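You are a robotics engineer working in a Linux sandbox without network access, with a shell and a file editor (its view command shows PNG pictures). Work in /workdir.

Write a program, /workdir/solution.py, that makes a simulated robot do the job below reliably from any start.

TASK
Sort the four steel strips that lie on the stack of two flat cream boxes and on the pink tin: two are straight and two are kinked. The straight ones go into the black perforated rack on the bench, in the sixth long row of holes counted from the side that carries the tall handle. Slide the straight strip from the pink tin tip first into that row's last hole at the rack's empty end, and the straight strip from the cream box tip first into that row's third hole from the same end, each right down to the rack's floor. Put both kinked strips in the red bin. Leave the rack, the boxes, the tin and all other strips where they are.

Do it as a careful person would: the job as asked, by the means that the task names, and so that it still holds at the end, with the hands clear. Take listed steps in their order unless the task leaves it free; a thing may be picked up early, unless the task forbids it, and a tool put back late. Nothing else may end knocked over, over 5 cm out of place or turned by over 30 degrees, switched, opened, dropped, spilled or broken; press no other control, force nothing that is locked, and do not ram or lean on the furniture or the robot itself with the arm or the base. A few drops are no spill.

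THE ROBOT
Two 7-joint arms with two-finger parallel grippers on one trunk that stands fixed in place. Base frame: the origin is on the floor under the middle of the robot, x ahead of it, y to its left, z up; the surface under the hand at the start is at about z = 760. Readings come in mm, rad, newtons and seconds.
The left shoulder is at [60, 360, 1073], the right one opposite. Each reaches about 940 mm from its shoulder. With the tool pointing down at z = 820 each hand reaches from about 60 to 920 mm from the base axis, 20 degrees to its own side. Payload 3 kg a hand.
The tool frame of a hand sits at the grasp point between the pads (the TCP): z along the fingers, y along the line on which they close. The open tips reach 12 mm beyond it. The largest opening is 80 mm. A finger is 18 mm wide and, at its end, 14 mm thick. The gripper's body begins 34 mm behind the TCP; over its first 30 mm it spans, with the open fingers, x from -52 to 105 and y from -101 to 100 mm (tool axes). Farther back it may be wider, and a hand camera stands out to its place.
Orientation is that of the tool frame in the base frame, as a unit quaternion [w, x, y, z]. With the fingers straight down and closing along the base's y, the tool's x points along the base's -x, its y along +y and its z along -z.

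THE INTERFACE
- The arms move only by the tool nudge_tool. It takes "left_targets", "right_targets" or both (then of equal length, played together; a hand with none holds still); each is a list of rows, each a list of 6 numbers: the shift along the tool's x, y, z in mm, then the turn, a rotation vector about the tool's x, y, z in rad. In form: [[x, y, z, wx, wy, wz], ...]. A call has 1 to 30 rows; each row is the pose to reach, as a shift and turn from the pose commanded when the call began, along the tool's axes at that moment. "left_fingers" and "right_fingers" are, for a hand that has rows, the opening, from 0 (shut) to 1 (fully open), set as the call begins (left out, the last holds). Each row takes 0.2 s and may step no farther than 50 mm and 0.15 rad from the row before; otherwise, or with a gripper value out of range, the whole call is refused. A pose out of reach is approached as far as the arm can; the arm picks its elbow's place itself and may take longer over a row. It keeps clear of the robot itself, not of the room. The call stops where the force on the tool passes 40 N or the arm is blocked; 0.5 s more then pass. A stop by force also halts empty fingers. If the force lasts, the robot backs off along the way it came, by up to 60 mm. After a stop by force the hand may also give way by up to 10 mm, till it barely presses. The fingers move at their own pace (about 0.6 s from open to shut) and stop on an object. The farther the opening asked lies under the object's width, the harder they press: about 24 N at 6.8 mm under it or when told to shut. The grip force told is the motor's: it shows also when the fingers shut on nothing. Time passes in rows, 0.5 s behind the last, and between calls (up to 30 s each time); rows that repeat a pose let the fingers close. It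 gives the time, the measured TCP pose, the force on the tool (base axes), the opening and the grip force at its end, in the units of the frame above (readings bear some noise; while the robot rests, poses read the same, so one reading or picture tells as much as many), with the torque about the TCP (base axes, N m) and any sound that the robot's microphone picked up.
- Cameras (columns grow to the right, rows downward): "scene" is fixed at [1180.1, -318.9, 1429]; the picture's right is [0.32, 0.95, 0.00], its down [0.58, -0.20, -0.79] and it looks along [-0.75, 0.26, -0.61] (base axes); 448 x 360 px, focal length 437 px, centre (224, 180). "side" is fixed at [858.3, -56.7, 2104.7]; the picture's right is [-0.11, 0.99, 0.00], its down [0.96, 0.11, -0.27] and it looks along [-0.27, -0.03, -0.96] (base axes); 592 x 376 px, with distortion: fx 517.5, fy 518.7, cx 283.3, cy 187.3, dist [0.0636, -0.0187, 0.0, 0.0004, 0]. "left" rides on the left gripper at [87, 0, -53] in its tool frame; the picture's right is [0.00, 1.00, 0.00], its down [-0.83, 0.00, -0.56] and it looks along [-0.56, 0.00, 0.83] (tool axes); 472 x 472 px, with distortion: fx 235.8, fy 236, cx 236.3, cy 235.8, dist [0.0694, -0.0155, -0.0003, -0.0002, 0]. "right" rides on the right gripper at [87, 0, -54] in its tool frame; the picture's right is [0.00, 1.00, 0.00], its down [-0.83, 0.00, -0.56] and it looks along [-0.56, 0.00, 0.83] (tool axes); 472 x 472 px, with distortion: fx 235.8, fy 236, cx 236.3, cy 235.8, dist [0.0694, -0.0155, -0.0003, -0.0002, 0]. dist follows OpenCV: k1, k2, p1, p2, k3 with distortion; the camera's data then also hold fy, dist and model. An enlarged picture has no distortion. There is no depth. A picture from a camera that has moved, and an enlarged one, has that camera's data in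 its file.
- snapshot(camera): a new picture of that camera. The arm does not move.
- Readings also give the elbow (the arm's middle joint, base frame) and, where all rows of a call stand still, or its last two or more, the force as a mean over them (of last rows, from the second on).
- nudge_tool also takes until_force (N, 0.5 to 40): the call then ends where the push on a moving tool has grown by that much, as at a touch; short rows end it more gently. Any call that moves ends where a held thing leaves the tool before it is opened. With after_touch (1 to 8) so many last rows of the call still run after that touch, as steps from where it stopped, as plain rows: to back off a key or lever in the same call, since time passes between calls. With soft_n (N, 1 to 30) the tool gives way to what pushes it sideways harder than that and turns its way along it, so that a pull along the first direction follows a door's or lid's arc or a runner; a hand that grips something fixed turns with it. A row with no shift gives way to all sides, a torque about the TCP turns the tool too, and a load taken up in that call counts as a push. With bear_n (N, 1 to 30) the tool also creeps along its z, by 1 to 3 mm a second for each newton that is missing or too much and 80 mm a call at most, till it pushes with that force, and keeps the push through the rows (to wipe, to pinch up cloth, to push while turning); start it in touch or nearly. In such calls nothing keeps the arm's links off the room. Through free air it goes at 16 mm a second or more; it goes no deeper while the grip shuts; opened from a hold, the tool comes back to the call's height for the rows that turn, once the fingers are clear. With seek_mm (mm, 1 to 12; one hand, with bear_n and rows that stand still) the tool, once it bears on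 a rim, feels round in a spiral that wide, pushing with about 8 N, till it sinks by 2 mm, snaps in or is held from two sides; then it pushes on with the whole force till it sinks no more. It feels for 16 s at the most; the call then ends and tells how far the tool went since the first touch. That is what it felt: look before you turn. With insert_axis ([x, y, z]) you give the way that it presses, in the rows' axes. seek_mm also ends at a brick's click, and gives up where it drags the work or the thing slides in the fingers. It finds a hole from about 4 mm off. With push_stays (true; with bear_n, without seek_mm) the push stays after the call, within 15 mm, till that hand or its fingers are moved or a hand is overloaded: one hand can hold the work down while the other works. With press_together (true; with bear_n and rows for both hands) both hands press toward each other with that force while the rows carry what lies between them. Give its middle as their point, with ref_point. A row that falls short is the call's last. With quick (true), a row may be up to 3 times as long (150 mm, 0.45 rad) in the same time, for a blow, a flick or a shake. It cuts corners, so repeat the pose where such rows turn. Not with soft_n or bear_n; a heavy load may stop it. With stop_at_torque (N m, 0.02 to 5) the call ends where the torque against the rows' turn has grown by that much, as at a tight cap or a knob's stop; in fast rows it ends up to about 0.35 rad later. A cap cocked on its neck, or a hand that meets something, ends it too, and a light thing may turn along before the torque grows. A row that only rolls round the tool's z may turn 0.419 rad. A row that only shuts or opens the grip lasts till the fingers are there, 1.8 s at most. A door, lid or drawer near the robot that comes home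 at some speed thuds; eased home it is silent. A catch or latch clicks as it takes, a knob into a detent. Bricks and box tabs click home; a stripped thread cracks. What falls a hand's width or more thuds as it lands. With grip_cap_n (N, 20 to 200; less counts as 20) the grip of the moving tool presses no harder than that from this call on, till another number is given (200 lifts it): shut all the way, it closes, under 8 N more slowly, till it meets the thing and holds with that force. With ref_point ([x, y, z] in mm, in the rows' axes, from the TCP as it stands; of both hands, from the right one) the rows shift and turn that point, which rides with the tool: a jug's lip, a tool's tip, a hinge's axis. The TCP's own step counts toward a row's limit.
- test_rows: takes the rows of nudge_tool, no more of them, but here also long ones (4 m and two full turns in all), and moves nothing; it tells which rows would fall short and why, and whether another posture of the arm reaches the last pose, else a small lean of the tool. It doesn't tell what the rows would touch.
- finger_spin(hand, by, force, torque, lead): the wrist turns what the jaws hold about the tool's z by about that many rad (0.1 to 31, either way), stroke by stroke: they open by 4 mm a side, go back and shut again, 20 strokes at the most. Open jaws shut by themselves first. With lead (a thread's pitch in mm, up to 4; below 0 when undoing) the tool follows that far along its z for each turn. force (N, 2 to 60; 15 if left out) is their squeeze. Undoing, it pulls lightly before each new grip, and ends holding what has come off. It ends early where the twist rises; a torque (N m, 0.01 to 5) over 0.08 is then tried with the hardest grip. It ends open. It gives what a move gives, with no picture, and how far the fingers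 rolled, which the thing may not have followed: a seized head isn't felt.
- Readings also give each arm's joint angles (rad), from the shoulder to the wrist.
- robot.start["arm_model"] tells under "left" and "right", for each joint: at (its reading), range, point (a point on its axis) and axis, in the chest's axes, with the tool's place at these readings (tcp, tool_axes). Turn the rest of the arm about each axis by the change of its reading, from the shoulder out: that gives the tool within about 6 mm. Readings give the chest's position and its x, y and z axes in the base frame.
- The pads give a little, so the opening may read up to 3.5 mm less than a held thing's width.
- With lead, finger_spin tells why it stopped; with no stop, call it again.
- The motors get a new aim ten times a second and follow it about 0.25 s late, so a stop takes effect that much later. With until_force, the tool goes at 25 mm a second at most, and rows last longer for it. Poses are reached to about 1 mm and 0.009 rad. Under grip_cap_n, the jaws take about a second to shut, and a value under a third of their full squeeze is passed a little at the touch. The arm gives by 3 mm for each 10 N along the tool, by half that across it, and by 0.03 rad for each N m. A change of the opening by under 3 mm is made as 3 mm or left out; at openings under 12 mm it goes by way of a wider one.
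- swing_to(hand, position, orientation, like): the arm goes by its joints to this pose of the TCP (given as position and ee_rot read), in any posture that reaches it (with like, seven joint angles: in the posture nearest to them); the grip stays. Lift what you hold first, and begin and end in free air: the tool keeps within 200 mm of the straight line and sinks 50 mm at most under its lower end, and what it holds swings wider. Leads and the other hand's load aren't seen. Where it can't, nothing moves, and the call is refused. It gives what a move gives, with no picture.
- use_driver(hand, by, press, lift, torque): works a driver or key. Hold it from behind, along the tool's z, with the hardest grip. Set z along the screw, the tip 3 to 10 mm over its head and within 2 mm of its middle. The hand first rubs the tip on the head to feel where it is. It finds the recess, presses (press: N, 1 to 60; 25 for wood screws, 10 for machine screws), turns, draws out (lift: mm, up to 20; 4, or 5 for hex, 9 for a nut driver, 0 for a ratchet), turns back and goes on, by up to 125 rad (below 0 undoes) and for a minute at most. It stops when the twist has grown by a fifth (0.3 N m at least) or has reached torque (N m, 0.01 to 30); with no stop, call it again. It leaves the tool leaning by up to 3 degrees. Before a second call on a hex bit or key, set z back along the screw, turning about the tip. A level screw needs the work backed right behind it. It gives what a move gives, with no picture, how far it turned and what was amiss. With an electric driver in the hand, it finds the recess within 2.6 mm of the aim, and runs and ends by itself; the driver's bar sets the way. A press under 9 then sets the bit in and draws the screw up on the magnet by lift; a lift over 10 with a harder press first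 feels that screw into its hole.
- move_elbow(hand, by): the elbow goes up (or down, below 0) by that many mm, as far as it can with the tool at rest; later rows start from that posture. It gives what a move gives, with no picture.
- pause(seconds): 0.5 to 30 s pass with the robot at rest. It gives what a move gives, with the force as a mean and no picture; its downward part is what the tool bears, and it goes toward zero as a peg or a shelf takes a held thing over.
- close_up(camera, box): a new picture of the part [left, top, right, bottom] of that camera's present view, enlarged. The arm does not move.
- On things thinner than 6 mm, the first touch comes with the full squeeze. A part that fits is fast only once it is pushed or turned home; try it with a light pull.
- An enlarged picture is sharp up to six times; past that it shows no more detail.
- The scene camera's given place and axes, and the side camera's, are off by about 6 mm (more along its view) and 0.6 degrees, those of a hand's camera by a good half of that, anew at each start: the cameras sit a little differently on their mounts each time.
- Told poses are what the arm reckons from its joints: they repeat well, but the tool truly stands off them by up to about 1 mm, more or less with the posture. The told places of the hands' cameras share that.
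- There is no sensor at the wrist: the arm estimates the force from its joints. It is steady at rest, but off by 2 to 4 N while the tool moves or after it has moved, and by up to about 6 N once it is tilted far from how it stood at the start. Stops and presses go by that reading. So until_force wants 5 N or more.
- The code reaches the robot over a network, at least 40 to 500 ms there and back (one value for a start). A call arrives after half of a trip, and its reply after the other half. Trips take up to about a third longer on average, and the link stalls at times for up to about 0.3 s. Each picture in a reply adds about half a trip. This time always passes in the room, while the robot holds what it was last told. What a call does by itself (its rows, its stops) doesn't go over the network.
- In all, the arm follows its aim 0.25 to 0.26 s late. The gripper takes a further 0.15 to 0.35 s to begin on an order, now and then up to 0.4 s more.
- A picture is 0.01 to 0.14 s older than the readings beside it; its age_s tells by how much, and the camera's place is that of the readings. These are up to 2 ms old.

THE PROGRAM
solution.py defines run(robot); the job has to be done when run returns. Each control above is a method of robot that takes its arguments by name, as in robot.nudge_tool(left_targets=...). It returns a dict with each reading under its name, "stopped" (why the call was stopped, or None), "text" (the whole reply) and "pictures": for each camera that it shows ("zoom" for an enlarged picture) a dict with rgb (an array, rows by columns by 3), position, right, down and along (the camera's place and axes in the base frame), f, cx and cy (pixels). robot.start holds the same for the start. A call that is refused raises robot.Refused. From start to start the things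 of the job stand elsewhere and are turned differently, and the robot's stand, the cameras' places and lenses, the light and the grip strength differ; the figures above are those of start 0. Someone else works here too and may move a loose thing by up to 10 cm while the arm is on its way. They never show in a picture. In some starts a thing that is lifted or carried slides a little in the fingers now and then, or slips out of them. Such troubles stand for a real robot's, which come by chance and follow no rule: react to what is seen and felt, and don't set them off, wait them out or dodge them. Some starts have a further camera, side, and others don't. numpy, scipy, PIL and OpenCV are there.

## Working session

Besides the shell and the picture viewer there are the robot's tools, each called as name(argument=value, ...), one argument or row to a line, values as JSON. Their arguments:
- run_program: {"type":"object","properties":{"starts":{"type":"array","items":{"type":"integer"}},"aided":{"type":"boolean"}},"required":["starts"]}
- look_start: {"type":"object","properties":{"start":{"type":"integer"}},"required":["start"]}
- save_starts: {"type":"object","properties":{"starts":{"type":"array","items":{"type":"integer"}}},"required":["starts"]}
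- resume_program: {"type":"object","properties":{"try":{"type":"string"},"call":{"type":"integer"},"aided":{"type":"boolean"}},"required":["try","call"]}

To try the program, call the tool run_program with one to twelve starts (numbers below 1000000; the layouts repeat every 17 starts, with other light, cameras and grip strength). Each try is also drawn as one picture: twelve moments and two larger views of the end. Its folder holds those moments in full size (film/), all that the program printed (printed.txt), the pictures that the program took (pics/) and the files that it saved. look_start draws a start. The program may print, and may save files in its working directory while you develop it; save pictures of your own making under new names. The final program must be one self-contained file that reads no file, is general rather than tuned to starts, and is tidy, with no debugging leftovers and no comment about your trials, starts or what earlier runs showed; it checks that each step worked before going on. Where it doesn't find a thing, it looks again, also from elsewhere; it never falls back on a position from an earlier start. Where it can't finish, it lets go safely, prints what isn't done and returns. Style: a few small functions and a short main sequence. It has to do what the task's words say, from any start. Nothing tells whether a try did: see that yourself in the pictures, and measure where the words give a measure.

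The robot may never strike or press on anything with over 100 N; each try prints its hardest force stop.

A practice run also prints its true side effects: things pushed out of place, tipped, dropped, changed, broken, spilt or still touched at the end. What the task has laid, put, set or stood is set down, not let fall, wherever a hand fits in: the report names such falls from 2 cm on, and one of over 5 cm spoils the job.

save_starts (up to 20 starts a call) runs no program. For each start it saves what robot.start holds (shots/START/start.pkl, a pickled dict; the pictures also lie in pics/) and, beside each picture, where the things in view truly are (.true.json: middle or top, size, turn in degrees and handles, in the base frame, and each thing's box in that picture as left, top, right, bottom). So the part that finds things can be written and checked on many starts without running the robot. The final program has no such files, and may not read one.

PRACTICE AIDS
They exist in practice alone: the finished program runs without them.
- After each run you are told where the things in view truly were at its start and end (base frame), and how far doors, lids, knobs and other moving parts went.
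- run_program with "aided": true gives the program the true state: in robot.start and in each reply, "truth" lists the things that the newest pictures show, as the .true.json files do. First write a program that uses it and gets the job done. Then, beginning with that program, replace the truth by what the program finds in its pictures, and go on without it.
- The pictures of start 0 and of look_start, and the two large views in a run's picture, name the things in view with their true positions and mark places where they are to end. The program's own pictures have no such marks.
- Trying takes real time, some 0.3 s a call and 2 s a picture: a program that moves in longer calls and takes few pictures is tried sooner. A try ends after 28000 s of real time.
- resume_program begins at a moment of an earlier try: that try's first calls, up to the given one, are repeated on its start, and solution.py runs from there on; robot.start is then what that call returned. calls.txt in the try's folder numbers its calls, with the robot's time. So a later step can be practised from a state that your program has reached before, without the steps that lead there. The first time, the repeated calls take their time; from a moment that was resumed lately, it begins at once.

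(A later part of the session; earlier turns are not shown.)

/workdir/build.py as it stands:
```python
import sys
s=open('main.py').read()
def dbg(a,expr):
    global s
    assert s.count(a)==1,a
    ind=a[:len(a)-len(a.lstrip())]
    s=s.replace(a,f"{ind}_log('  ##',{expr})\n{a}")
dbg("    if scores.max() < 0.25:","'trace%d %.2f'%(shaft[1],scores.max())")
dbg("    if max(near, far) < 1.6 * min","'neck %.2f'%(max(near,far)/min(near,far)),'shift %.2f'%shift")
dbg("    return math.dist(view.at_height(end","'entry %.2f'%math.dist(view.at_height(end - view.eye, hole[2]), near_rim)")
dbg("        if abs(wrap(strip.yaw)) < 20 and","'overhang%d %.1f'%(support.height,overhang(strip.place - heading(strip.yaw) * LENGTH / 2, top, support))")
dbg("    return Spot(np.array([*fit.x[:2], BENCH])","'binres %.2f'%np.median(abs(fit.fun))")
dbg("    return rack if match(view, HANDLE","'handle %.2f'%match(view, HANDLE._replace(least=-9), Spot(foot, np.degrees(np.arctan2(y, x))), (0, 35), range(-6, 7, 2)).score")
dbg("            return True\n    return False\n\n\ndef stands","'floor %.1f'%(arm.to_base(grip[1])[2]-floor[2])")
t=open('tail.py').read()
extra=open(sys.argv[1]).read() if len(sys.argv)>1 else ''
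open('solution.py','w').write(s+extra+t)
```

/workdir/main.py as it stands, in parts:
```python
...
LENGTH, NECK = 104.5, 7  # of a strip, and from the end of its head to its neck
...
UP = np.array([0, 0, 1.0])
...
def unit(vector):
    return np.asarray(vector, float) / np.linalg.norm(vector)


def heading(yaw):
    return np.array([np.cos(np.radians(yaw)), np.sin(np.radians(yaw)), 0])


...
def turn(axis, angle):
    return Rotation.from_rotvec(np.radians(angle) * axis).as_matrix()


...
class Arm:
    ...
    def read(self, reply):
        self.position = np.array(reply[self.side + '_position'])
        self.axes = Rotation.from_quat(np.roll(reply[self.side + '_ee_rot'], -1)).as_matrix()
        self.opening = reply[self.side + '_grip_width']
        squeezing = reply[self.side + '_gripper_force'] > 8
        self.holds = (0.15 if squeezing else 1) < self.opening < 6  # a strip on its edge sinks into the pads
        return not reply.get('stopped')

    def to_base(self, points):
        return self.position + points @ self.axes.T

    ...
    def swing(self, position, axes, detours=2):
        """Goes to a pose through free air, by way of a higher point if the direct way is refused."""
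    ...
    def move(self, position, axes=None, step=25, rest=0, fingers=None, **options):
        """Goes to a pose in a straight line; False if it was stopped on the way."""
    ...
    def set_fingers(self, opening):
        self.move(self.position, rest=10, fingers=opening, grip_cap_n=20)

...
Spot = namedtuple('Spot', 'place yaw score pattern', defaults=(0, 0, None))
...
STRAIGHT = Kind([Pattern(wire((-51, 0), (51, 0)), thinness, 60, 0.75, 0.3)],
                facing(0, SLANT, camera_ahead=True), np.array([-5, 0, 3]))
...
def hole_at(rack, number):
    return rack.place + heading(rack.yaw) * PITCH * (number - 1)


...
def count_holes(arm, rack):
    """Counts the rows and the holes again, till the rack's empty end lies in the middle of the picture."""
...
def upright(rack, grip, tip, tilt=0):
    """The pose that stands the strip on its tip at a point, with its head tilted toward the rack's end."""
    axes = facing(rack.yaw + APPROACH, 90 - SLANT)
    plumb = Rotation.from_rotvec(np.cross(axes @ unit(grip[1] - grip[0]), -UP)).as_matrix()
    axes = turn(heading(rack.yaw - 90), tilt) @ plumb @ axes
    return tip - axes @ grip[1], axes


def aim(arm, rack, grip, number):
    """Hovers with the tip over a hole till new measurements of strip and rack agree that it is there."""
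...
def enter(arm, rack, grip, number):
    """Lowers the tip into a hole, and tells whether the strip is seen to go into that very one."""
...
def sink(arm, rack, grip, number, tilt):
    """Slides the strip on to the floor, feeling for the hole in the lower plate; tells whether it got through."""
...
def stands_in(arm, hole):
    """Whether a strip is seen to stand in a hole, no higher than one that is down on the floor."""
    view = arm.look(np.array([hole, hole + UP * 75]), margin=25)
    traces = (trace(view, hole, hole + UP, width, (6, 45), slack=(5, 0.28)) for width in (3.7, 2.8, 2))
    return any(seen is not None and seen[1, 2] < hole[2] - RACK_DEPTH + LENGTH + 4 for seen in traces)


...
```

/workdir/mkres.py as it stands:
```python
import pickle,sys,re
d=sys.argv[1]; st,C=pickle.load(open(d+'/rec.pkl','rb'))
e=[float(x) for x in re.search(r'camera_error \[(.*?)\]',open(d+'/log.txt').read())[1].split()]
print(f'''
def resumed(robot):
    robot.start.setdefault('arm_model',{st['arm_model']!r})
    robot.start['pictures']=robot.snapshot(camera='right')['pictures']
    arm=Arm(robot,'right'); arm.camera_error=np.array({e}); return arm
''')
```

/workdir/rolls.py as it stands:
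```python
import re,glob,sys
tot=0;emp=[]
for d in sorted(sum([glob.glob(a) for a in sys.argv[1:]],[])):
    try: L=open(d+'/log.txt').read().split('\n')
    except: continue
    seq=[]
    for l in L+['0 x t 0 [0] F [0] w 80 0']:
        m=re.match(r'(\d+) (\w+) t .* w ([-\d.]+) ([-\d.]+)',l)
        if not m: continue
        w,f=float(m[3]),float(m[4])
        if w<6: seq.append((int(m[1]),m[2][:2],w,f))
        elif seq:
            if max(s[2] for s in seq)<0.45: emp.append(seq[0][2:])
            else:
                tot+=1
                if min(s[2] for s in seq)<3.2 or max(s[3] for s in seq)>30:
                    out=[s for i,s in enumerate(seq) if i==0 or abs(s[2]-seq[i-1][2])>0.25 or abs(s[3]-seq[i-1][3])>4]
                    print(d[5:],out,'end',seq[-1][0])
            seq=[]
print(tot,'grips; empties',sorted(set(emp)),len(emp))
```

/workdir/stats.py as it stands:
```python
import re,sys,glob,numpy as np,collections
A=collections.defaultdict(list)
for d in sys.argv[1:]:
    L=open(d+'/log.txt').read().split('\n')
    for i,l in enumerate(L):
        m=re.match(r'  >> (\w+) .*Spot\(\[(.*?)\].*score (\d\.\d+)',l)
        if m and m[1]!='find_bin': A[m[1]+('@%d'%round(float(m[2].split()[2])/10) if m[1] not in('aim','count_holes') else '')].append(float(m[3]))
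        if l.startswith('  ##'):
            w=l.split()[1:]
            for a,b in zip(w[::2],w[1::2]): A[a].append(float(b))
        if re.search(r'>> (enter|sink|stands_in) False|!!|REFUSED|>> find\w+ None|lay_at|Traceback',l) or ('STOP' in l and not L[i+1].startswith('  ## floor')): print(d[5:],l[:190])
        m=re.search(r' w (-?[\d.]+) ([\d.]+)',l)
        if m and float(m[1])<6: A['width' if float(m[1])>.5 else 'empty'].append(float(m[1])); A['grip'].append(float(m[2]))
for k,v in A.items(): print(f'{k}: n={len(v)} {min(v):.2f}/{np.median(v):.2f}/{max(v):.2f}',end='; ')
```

run_program(
  starts=[1016,1019,1021],
  aided=true,
)

```text
start 1016: the program ran to its end; ended at 425 s after 215 calls; force stops 0; side effects: none; picture: runs/022_start1016/film.png
truly, at the start (base frame, mm): steel strip middle [517.0, -60.0, 877.0], turned 0.0 degrees; rack hole 48 in row 6 top [767.0, -79.0, 790.0], turned -88.0 degrees; steel strip middle [434.0, 195.0, 857.0], turned 0.0 degrees; rack hole 46 in row 6 top [766.0, -53.0, 790.0], turned -88.0 degrees; kinked reject strip middle [434.0, 45.0, 857.0], turned 0.0 degrees; red reject bin middle [519.0, -386.0, 822.0], turned -88.0 degrees; kinked reject strip middle [434.0, 115.0, 857.0], turned 0.0 degrees; flat packing box middle [510.0, 180.0, 832.0], turned -90.0 degrees; perforated coating rack middle [746.0, 234.0, 1189.0], turned -88.0 degrees; lid middle [520.0, -50.0, 867.0], turned -90.0 degrees; flat packing box middle [510.0, 180.0, 784.0], turned -90.0 degrees; tea tin middle [520.0, -50.0, 816.0], turned -90.0 degrees; steel strip middle [767.0, 380.0, 841.0], turned 32.0 degrees; steel strip middle [790.0, 361.0, 841.0], turned 152.0 degrees; steel strip middle [785.0, 371.0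, 841.0], turned 92.0 degrees; steel strip middle [772.0, 391.0, 841.0], turned 92.0 degrees
truly, at the end (base frame, mm): steel strip middle [767.0, -85.0, 841.0], turned 82.0 degrees; rack hole 48 in row 6 top [767.0, -79.0, 790.0], turned -88.0 degrees; steel strip middle [771.0, -53.0, 842.0], turned -177.0 degrees; rack hole 46 in row 6 top [766.0, -53.0, 790.0], turned -88.0 degrees; kinked reject strip middle [519.0, -378.0, 765.0], turned 81.0 degrees; red reject bin middle [519.0, -386.0, 822.0], turned -88.0 degrees; kinked reject strip middle [524.0, -388.0, 765.0], turned 65.0 degrees; steel strip middle [736.0, -254.0, 761.0], turned 57.0 degrees; steel strip middle [759.0, -251.0, 761.0], turned 64.0 degrees; steel strip middle [745.0, -216.0, 761.0], turned 49.0 degrees; lid middle [520.0, -50.0, 867.0], turned -90.0 degrees; steel strip middle [792.0, -246.0, 761.0], turned 70.0 degrees; steel strip middle [750.0, -188.0, 761.0], turned 36.0 degrees; tea tin middle [520.0, -50.0, 816.0], turned -90.0 degrees; steel strip middle [846.0, -294.0, 761.0], turned -8.0 degrees

start 1019: the program ran to its end; ended at 388 s after 192 calls; force stops 0; side effects: none; picture: runs/022_start1019/film.png
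truly, at the start (base frame, mm): steel strip middle [517.0, -10.0, 877.0], turned 0.0 degrees; rack hole 48 in row 6 top [767.0, -29.0, 790.0], turned -88.0 degrees; steel strip middle [434.0, 245.0, 857.0], turned 0.0 degrees; rack hole 46 in row 6 top [766.0, -3.0, 790.0], turned -88.0 degrees; kinked reject strip middle [434.0, 95.0, 857.0], turned 0.0 degrees; red reject bin middle [581.0, -341.0, 822.0], turned 90.0 degrees; kinked reject strip middle [434.0, 165.0, 857.0], turned 0.0 degrees; flat packing box middle [510.0, 230.0, 832.0], turned -90.0 degrees; perforated coating rack middle [746.0, 284.0, 1189.0], turned -88.0 degrees; flat packing box middle [510.0, 230.0, 784.0], turned -90.0 degrees; lid middle [520.0, 0.0, 867.0], turned -90.0 degrees; steel strip middle [767.0, 430.0, 841.0], turned 32.0 degrees; steel strip middle [790.0, 411.0, 841.0], turned 152.0 degrees; steel strip middle [785.0, 421.0, 841.0], turned 92.0 degrees; steel strip middle [772.0, 441.0, 841.0], turned 92.0 degrees; steel strip middle [772.0, 454.0, 841.0], turned 92.0 degrees
truly, at the end (base frame, mm): steel strip middle [767.0, -34.0, 841.0], turned 80.0 degrees; rack hole 48 in row 6 top [767.0, -29.0, 790.0], turned -88.0 degrees; steel strip middle [771.0, 0.0, 841.0], turned -147.0 degrees; rack hole 46 in row 6 top [766.0, -3.0, 790.0], turned -88.0 degrees; kinked reject strip middle [586.0, -337.0, 766.0], turned 85.0 degrees; red reject bin middle [581.0, -341.0, 823.0], turned 90.0 degrees; kinked reject strip middle [595.0, -344.0, 765.0], turned 95.0 degrees; steel strip middle [736.0, -204.0, 761.0], turned 57.0 degrees; steel strip middle [759.0, -201.0, 761.0], turned 64.0 degrees; steel strip middle [745.0, -166.0, 761.0], turned 49.0 degrees; steel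 strip middle [792.0, -196.0, 761.0], turned 70.0 degrees; steel strip middle [750.0, -138.0, 761.0], turned 36.0 degrees; steel strip middle [846.0, -244.0, 761.0], turned -8.0 degrees; lid middle [520.0, 0.0, 867.0], turned -90.0 degrees; steel strip middle [882.0, -225.0, 761.0], turned -22.0 degrees; steel strip middle [875.0, -186.0, 761.0], turned -6.0 degrees

start 1021: the program ran to its end; ended at 347 s after 179 calls; force stops 0; side effects: none; picture: runs/022_start1021/film.png
truly, at the start (base frame, mm): steel strip middle [567.0, -10.0, 877.0], turned 0.0 degrees; rack hole 48 in row 6 top [817.0, -29.0, 790.0], turned -88.0 degrees; steel strip middle [484.0, 245.0, 857.0], turned 0.0 degrees; rack hole 46 in row 6 top [816.0, -2.0, 790.0], turned -88.0 degrees; kinked reject strip middle [484.0, 95.0, 857.0], turned 0.0 degrees; red reject bin middle [544.0, -273.0, 822.0], turned 173.0 degrees; kinked reject strip middle [484.0, 165.0, 857.0], turned 0.0 degrees; flat packing box middle [560.0, 230.0, 832.0], turned -90.0 degrees; lid middle [570.0, 0.0, 867.0], turned -90.0 degrees; flat packing box middle [560.0, 230.0, 784.0], turned -90.0 degrees; tea tin middle [570.0, 0.0, 816.0], turned -90.0 degrees; perforated coating rack middle [796.0, 284.0, 1189.0], turned -88.0 degrees; steel strip middle [786.0, -204.0, 761.0], turned 57.0 degrees
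truly, at the end (base frame, mm): steel strip middle [816.0, -34.0, 841.0], turned 77.0 degrees; rack hole 48 in row 6 top [817.0, -29.0, 790.0], turned -88.0 degrees; steel strip middle [812.0, -5.0, 842.0], turned 33.0 degrees; rack hole 46 in row 6 top [816.0, -2.0, 790.0], turned -88.0 degrees; kinked reject strip middle [545.0, -281.0, 766.0], turned -12.0 degrees; red reject bin middle [544.0, -273.0, 822.0], turned 173.0 degrees; kinked reject strip middle [542.0, -283.0, 765.0], turned -21.0 degrees; lid middle [570.0, 0.0, 867.0], turned -90.0 degrees; tea tin middle [570.0, 0.0, 816.0], turned -90.0 degrees; steel strip middle [786.0, -204.0, 761.0], turned 57.0 degrees; steel strip middle [795.0, -166.0, 761.0], turned 49.0 degrees; steel strip middle [809.0, -201.0, 761.0], turned 64.0 degrees; steel strip middle [800.0, -137.0, 761.0], turned 36.0 degrees; steel strip middle [842.0, -196.0, 761.0], turned 70.0 degrees; steel strip middle [896.0, -244.0, 761.0], turned -8.0 degrees
```

```bash
cd /workdir && python3 stats.py runs/022_* | grep -v "w 1[56]" | cut -c1-130; python3 rolls.py 'runs/022*'; grep -E "lay_at|overhang856" runs/022*/log.txt | cut -c30-120 | tr '\n' ' '
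```

```text
022_start1016 18 nudge_tool t 39.7 [488.6, 223.8, 882.6] F [-0.9, -0.2, -0.1] w 0.0 31.4 STOP stopped in row 8 (right hand): the h
022_start1016 90 nudge_tool t 176.3 [471.6, 207.1, 874.5] F [-0.6, 0.4, -1.1] w 0.0 30.6 STOP stopped in row 3 (right hand): the h
022_start1016   >> lay_at None
022_start1016   >> lay_at None
022_start1016 159 nudge_tool t 305.0 [395.2, 99.9, 869.2] F [-1.7, -0.2, 1.1] w 20.0 0.1 STOP stopped in row 4 (right hand): the f
022_start1016 167 nudge_tool t 323.3 [388.4, 99.6, 869.3] F [0.7, 0.3, 0.0] w 20.2 0.1 STOP stopped in row 5 (right hand): the for
022_start1019 35 nudge_tool t 72.0 [442.2, 154.2, 879.5] F [0.2, -0.8, 1.8] w 1.1 19.3 STOP stopped in row 4 (right hand): the for
022_start1019   >> lay_at None
022_start1019   >> lay_at None
022_start1021 18 nudge_tool t 39.3 [507.5, 255.0, 882.8] F [-1.0, 1.5, -2.7] w 0.0 18.4 STOP stopped in row 4 (right hand): the he
022_start1021 83 nudge_tool t 162.5 [444.8, 250.8, 870.6] F [-0.8, 0.8, 1.8] w 20.1 0.0 STOP stopped in row 4 (right hand): the fo
022_start1021 123 nudge_tool t 231.6 [449.5, 146.3, 869.5] F [1.8, 1.6, 1.0] w 19.8 0.1 STOP stopped in row 5 (right hand): the fo
022_start1021 131 nudge_tool t 249.1 [442.1, 144.0, 869.6] F [2.7, 1.2, 1.2] w 20.1 0.2 STOP stopped in row 5 (right hand): the fo
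find_top@86: n=22 0.83/1.08/1.11; neck: n=19 4.60/11.76/43.46; shift: n=19 -0.50/0.25/1.00; examine@86: n=33 0.60/0.78/0.87; overh
022_start1016 [(16, 'nu', 2.8, 20.6), (18, 'nu', 0.0, 31.4)] end 19
022_start1016 [(32, 'nu', 3.1, 20.5)] end 35
022_start1016 [(88, 'nu', 2.8, 20.9), (90, 'nu', 0.0, 30.6)] end 93
022_start1016 [(108, 'nu', 2.8, 20.9), (112, 'nu', 0.4, 40.2)] end 113
022_start1016 [(160, 'nu', 3.1, 21.2)] end 161
022_start1016 [(168, 'nu', 3.1, 21.2)] end 169
022_start1016 [(201, 'nu', 3.4, 20.8), (206, 'sw', 1.3, 19.7)] end 210
022_start1019 [(16, 'nu', 2.9, 20.4)] end 19
022_start1019 [(32, 'nu', 3.0, 20.6), (34, 'nu', 1.1, 19.6)] end 35
022_start1019 [(85, 'nu', 2.9, 20.6)] end 90
022_start1019 [(134, 'nu', 3.0, 20.7)] end 139
022_start1019 [(153, 'nu', 3.4, 20.4), (156, 'sw', 1.1, 19.2)] end 162
022_start1021 [(16, 'nu', 2.6, 25.1), (18, 'nu', 0.0, 18.4)] end 19
022_start1021 [(32, 'nu', 3.0, 25.2)] end 35
022_start1021 [(84, 'nu', 3.0, 20.3)] end 85
022_start1021 [(124, 'nu', 3.0, 25.1)] end 125
022_start1021 [(132, 'nu', 3.0, 24.7)] end 133
27 grips; empties [(0.0, 10.5), (0.0, 11.1), (0.0, 14.0), (0.0, 19.4), (0.0, 25.5), (0.4, 0.0)] 6
## overhang856 19.2 ## overhang856 19.5 ## overhang856 -28.7 >> lay_at None ## overhang856 -22.6 >> lay_at None ## overhang856 23.0 ## overhang856 9.7 ## overhang856 21.7 ## overhang856 19.0 ## overhang856 18.0 ## overhang856 -59.2 >> lay_at None ## overhang856 20.5 ## overhang856 10.0 >> lay_at None ## overhang856 20.2 ## overhang856 19.5 ## overhang856 15.8 ## overhang856 18.8 ## overhang856 6.5 ## overhang856 8.4 ## overhang856 16.5 
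```

```bash
cd /workdir && grep -B2 -m1 "count_holes" runs/019_start1015/log.txt | cut -c1-100; python3 mkres.py runs/019_start1015 > ex2.py && cat >> ex2.py <<'E'
def run(robot):
    arm=resumed(robot); grip=np.array([STRAIGHT.head, STRAIGHT.head + heading(0) @ STRAIGHT.axes * LENGTH])
    rack=count_holes(arm,Spot(np.array([817,-79,830.]),92))
    arm.swing(*upright(rack, grip, hole_at(rack, 1) + UP * 85))
    rack,grip=aim(arm,rack,grip,1); enter(arm,rack,grip,1)
    mid=grip[1]+unit(grip[0]-grip[1])*12
    bad=(grip-mid)@turn(np.array([0,1.,0]),4).T+mid+[0,4.2,0]
    sink(arm,rack,bad,1,0)
    arm.set_fingers(0.3); arm.move(arm.to_base(-60 * UP), step=15); stands_in(arm,hole_at(rack,1))
E
python3 build.py ex2.py
```

```text
21 swing_to t 45.6 [798.8, -88.4, 1019.9] F [-2.2, 0.4, 1.4] w 3.5 21.8  
22 close_up
  >> count_holes Spot([815.9 -79.8 832. ] yaw 92.0 score 0.81)
```

resume_program(
  try="019_start1015",
  call=21,
)

```text
start 1015: the program ran to its end; ended at 70 s after 16 calls; force stops 0; side effects: none; picture: runs/023_start1015/film.png
truly, at the start (base frame, mm): steel strip middle [567.0, -60.0, 877.0], turned 0.0 degrees; rack hole 48 in row 6 top [817.0, -79.0, 790.0], turned -88.0 degrees; steel strip middle [484.0, 195.0, 857.0], turned 0.0 degrees; rack hole 46 in row 6 top [816.0, -53.0, 790.0], turned -88.0 degrees; kinked reject strip middle [484.0, 45.0, 857.0], turned 0.0 degrees; red reject bin middle [647.0, -472.0, 822.0], turned 97.0 degrees; kinked reject strip middle [484.0, 115.0, 857.0], turned 0.0 degrees; flat packing box middle [560.0, 180.0, 832.0], turned -90.0 degrees; lid middle [570.0, -50.0, 867.0], turned -90.0 degrees; perforated coating rack middle [796.0, 234.0, 1189.0], turned -88.0 degrees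; flat packing box middle [560.0, 180.0, 784.0], turned -90.0 degrees; tea tin middle [570.0, -50.0, 816.0], turned -90.0 degrees
truly, at the end (base frame, mm): steel strip middle [812.0, -81.0, 841.0], turned 5.0 degrees; rack hole 48 in row 6 top [817.0, -79.0, 790.0], turned -88.0 degrees; steel strip middle [484.0, 195.0, 857.0], turned 0.0 degrees; rack hole 46 in row 6 top [816.0, -53.0, 790.0], turned -88.0 degrees; kinked reject strip middle [484.0, 45.0, 857.0], turned 0.0 degrees; red reject bin middle [647.0, -472.0, 822.0], turned 97.0 degrees; kinked reject strip middle [484.0, 115.0, 857.0], turned 0.0 degrees; steel strip middle [800.0, -188.0, 761.0], turned 36.0 degrees; steel strip middle [795.0, -216.0, 761.0], turned 49.0 degrees; lid middle [570.0, -50.0, 867.0], turned -90.0 degrees; steel strip middle [890.0, -174.0, 761.0], turned 11.0 degrees; steel strip middle [786.0, -254.0, 761.0], turned 57.0 degrees; steel strip middle [809.0, -251.0, 761.0], turned 64.0 degrees; steel strip middle [842.0, -246.0, 761.0], turned 70.0 degrees; tea tin middle [570.0, -50.0, 816.0], turned -90.0 degrees; steel strip middle [924.0, -30.0, 765.0], turned -96.0 degrees
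```

```bash
cd /workdir && sed -n '/>> enter/,$p' runs/023*/log.txt | cut -c1-120
```

```text
  >> enter True
11 nudge_tool t 61.2 [808.1, -89.4, 899.2] F [0.0, 2.3, 3.1] w 3.5 22.2  
12 nudge_tool t 62.0 [808.1, -89.7, 898.0] F [-0.6, 1.7, 3.5] w 3.5 22.2  
13 nudge_tool t 64.8 [807.5, -89.7, 893.0] F [0.0, 1.2, 2.9] w 3.5 23.0 STOP stopped in row 11 (right hand): the force o
  ## floor -0.8
  >> sink True
14 nudge_tool t 68.1 [807.6, -90.0, 892.9] F [-0.5, 0.6, 2.2] w 24.3 0.0  
15 nudge_tool t 69.6 [766.2, -111.4, 930.6] F [1.5, 0.6, 1.2] w 24.3 0.1  
16 close_up
  ## trace45 0.78
  >> stands_in True
```

```bash
cd /workdir && python3 - <<'E'
s=open('ex2.py').read()
s=s.replace("    sink(arm,rack,bad,1,0)","""    real=arm.move; n=[0]
    def mv(p,a=None,**k):
        if k.get('step')==1.5 and n[0]<2:
            n[0]+=1; real(p+UP*12,a,**k); return False
        return real(p,a,**k)
    arm.move=mv
    sink(arm,rack,grip,1,5)""")
open('ex2.py','w').write(s)
E
python3 build.py ex2.py
```

```text
(no output)
```

resume_program(
  try="019_start1015",
  call=21,
)

```text
start 1015: the program ran to its end; ended at 85 s after 29 calls; force stops 0; side effects: none; picture: runs/024_start1015/film.png
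truly, at the start (base frame, mm): steel strip middle [567.0, -60.0, 877.0], turned 0.0 degrees; rack hole 48 in row 6 top [817.0, -79.0, 790.0], turned -88.0 degrees; steel strip middle [484.0, 195.0, 857.0], turned 0.0 degrees; rack hole 46 in row 6 top [816.0, -53.0, 790.0], turned -88.0 degrees; kinked reject strip middle [484.0, 45.0, 857.0], turned 0.0 degrees; red reject bin middle [647.0, -472.0, 822.0], turned 97.0 degrees; kinked reject strip middle [484.0, 115.0, 857.0], turned 0.0 degrees; flat packing box middle [560.0, 180.0, 832.0], turned -90.0 degrees; lid middle [570.0, -50.0, 867.0], turned -90.0 degrees; perforated coating rack middle [796.0, 234.0, 1189.0], turned -88.0 degrees; flat packing box middle [560.0, 180.0, 784.0], turned -90.0 degrees; tea tin middle [570.0, -50.0, 816.0], turned -90.0 degrees
truly, at the end (base frame, mm): steel strip middle [773.0, -96.0, 930.0], turned 148.0 degrees; rack hole 48 in row 6 top [817.0, -79.0, 790.0], turned -88.0 degrees; steel strip middle [484.0, 195.0, 857.0], turned 0.0 degrees; rack hole 46 in row 6 top [816.0, -53.0, 790.0], turned -88.0 degrees; kinked reject strip middle [484.0, 45.0, 857.0], turned 0.0 degrees; red reject bin middle [647.0, -472.0, 822.0], turned 97.0 degrees; kinked reject strip middle [484.0, 115.0, 857.0], turned 0.0 degrees; steel strip middle [800.0, -188.0, 761.0], turned 36.0 degrees; lid middle [570.0, -50.0, 867.0], turned -90.0 degrees; steel strip middle [795.0, -216.0, 761.0], turned 49.0 degrees; steel strip middle [890.0, -174.0, 761.0], turned 11.0 degrees; steel strip middle [809.0, -251.0, 761.0], turned 64.0 degrees; steel strip middle [786.0, -254.0, 761.0], turned 57.0 degrees; steel strip middle [924.0, -30.0, 765.0], turned -96.0 degrees; steel strip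 middle [842.0, -246.0, 761.0], turned 70.0 degrees; steel strip middle [928.0, -23.0, 767.0], turned -99.0 degrees
```

```bash
cd /workdir && sed -n '/>> enter/,$p' runs/024*/log.txt | cut -c1-90; python3 build.py; cp main.py main_v4.py
```

```text
  >> enter True
14 nudge_tool t 62.5 [812.1, -81.7, 934.7] F [0.5, -0.3, 2.2] w 0.3 41.7 STOP stopped in r
15 nudge_tool t 63.5 [810.8, -81.3, 938.6] F [1.6, -0.3, 1.6] w 0.3 41.9  
16 nudge_tool t 64.6 [813.7, -80.5, 939.1] F [0.9, -1.2, 1.7] w 0.3 42.2  
17 nudge_tool t 66.8 [814.3, -81.3, 934.5] F [2.0, 0.8, 1.0] w 0.3 42.3 STOP stopped in ro
18 nudge_tool t 67.8 [814.1, -81.2, 938.9] F [2.6, -0.5, 0.8] w 0.3 41.7  
19 nudge_tool t 68.9 [811.0, -79.3, 939.4] F [2.0, 0.1, 1.5] w 0.3 41.9  
20 nudge_tool t 71.0 [811.2, -79.0, 934.5] F [-0.4, 0.5, 2.6] w 0.3 42.1 STOP stopped in r
21 nudge_tool t 72.0 [810.7, -78.7, 939.2] F [0.3, 0.5, -0.6] w 0.3 42.1  
22 nudge_tool t 73.1 [809.9, -81.0, 939.2] F [0.6, 0.3, 0.0] w 0.3 42.0  
23 nudge_tool t 75.2 [809.6, -80.7, 934.4] F [1.1, 0.6, 2.6] w 0.3 42.0 STOP stopped in ro
24 nudge_tool t 76.2 [809.7, -81.2, 939.1] F [-0.3, 0.7, 0.8] w 0.3 42.0  
25 nudge_tool t 77.3 [812.1, -82.7, 939.1] F [-0.1, 1.7, 2.7] w 0.3 42.3  
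26 nudge_tool t 79.5 [812.6, -82.6, 934.0] F [0.5, 2.3, 3.8] w 0.5 41.6 STOP stopped in ro
  >> sink False
27 nudge_tool t 82.8 [811.6, -82.6, 934.2] F [0.2, 2.9, 3.7] w 24.6 0.1  
28 nudge_tool t 84.2 [776.5, -101.5, 978.7] F [1.1, 1.9, 0.3] w 24.6 0.0  
29 close_up
  ## trace45 -0.01
  ## trace45 -0.03
  ## trace45 -0.04
  >> stands_in False
```

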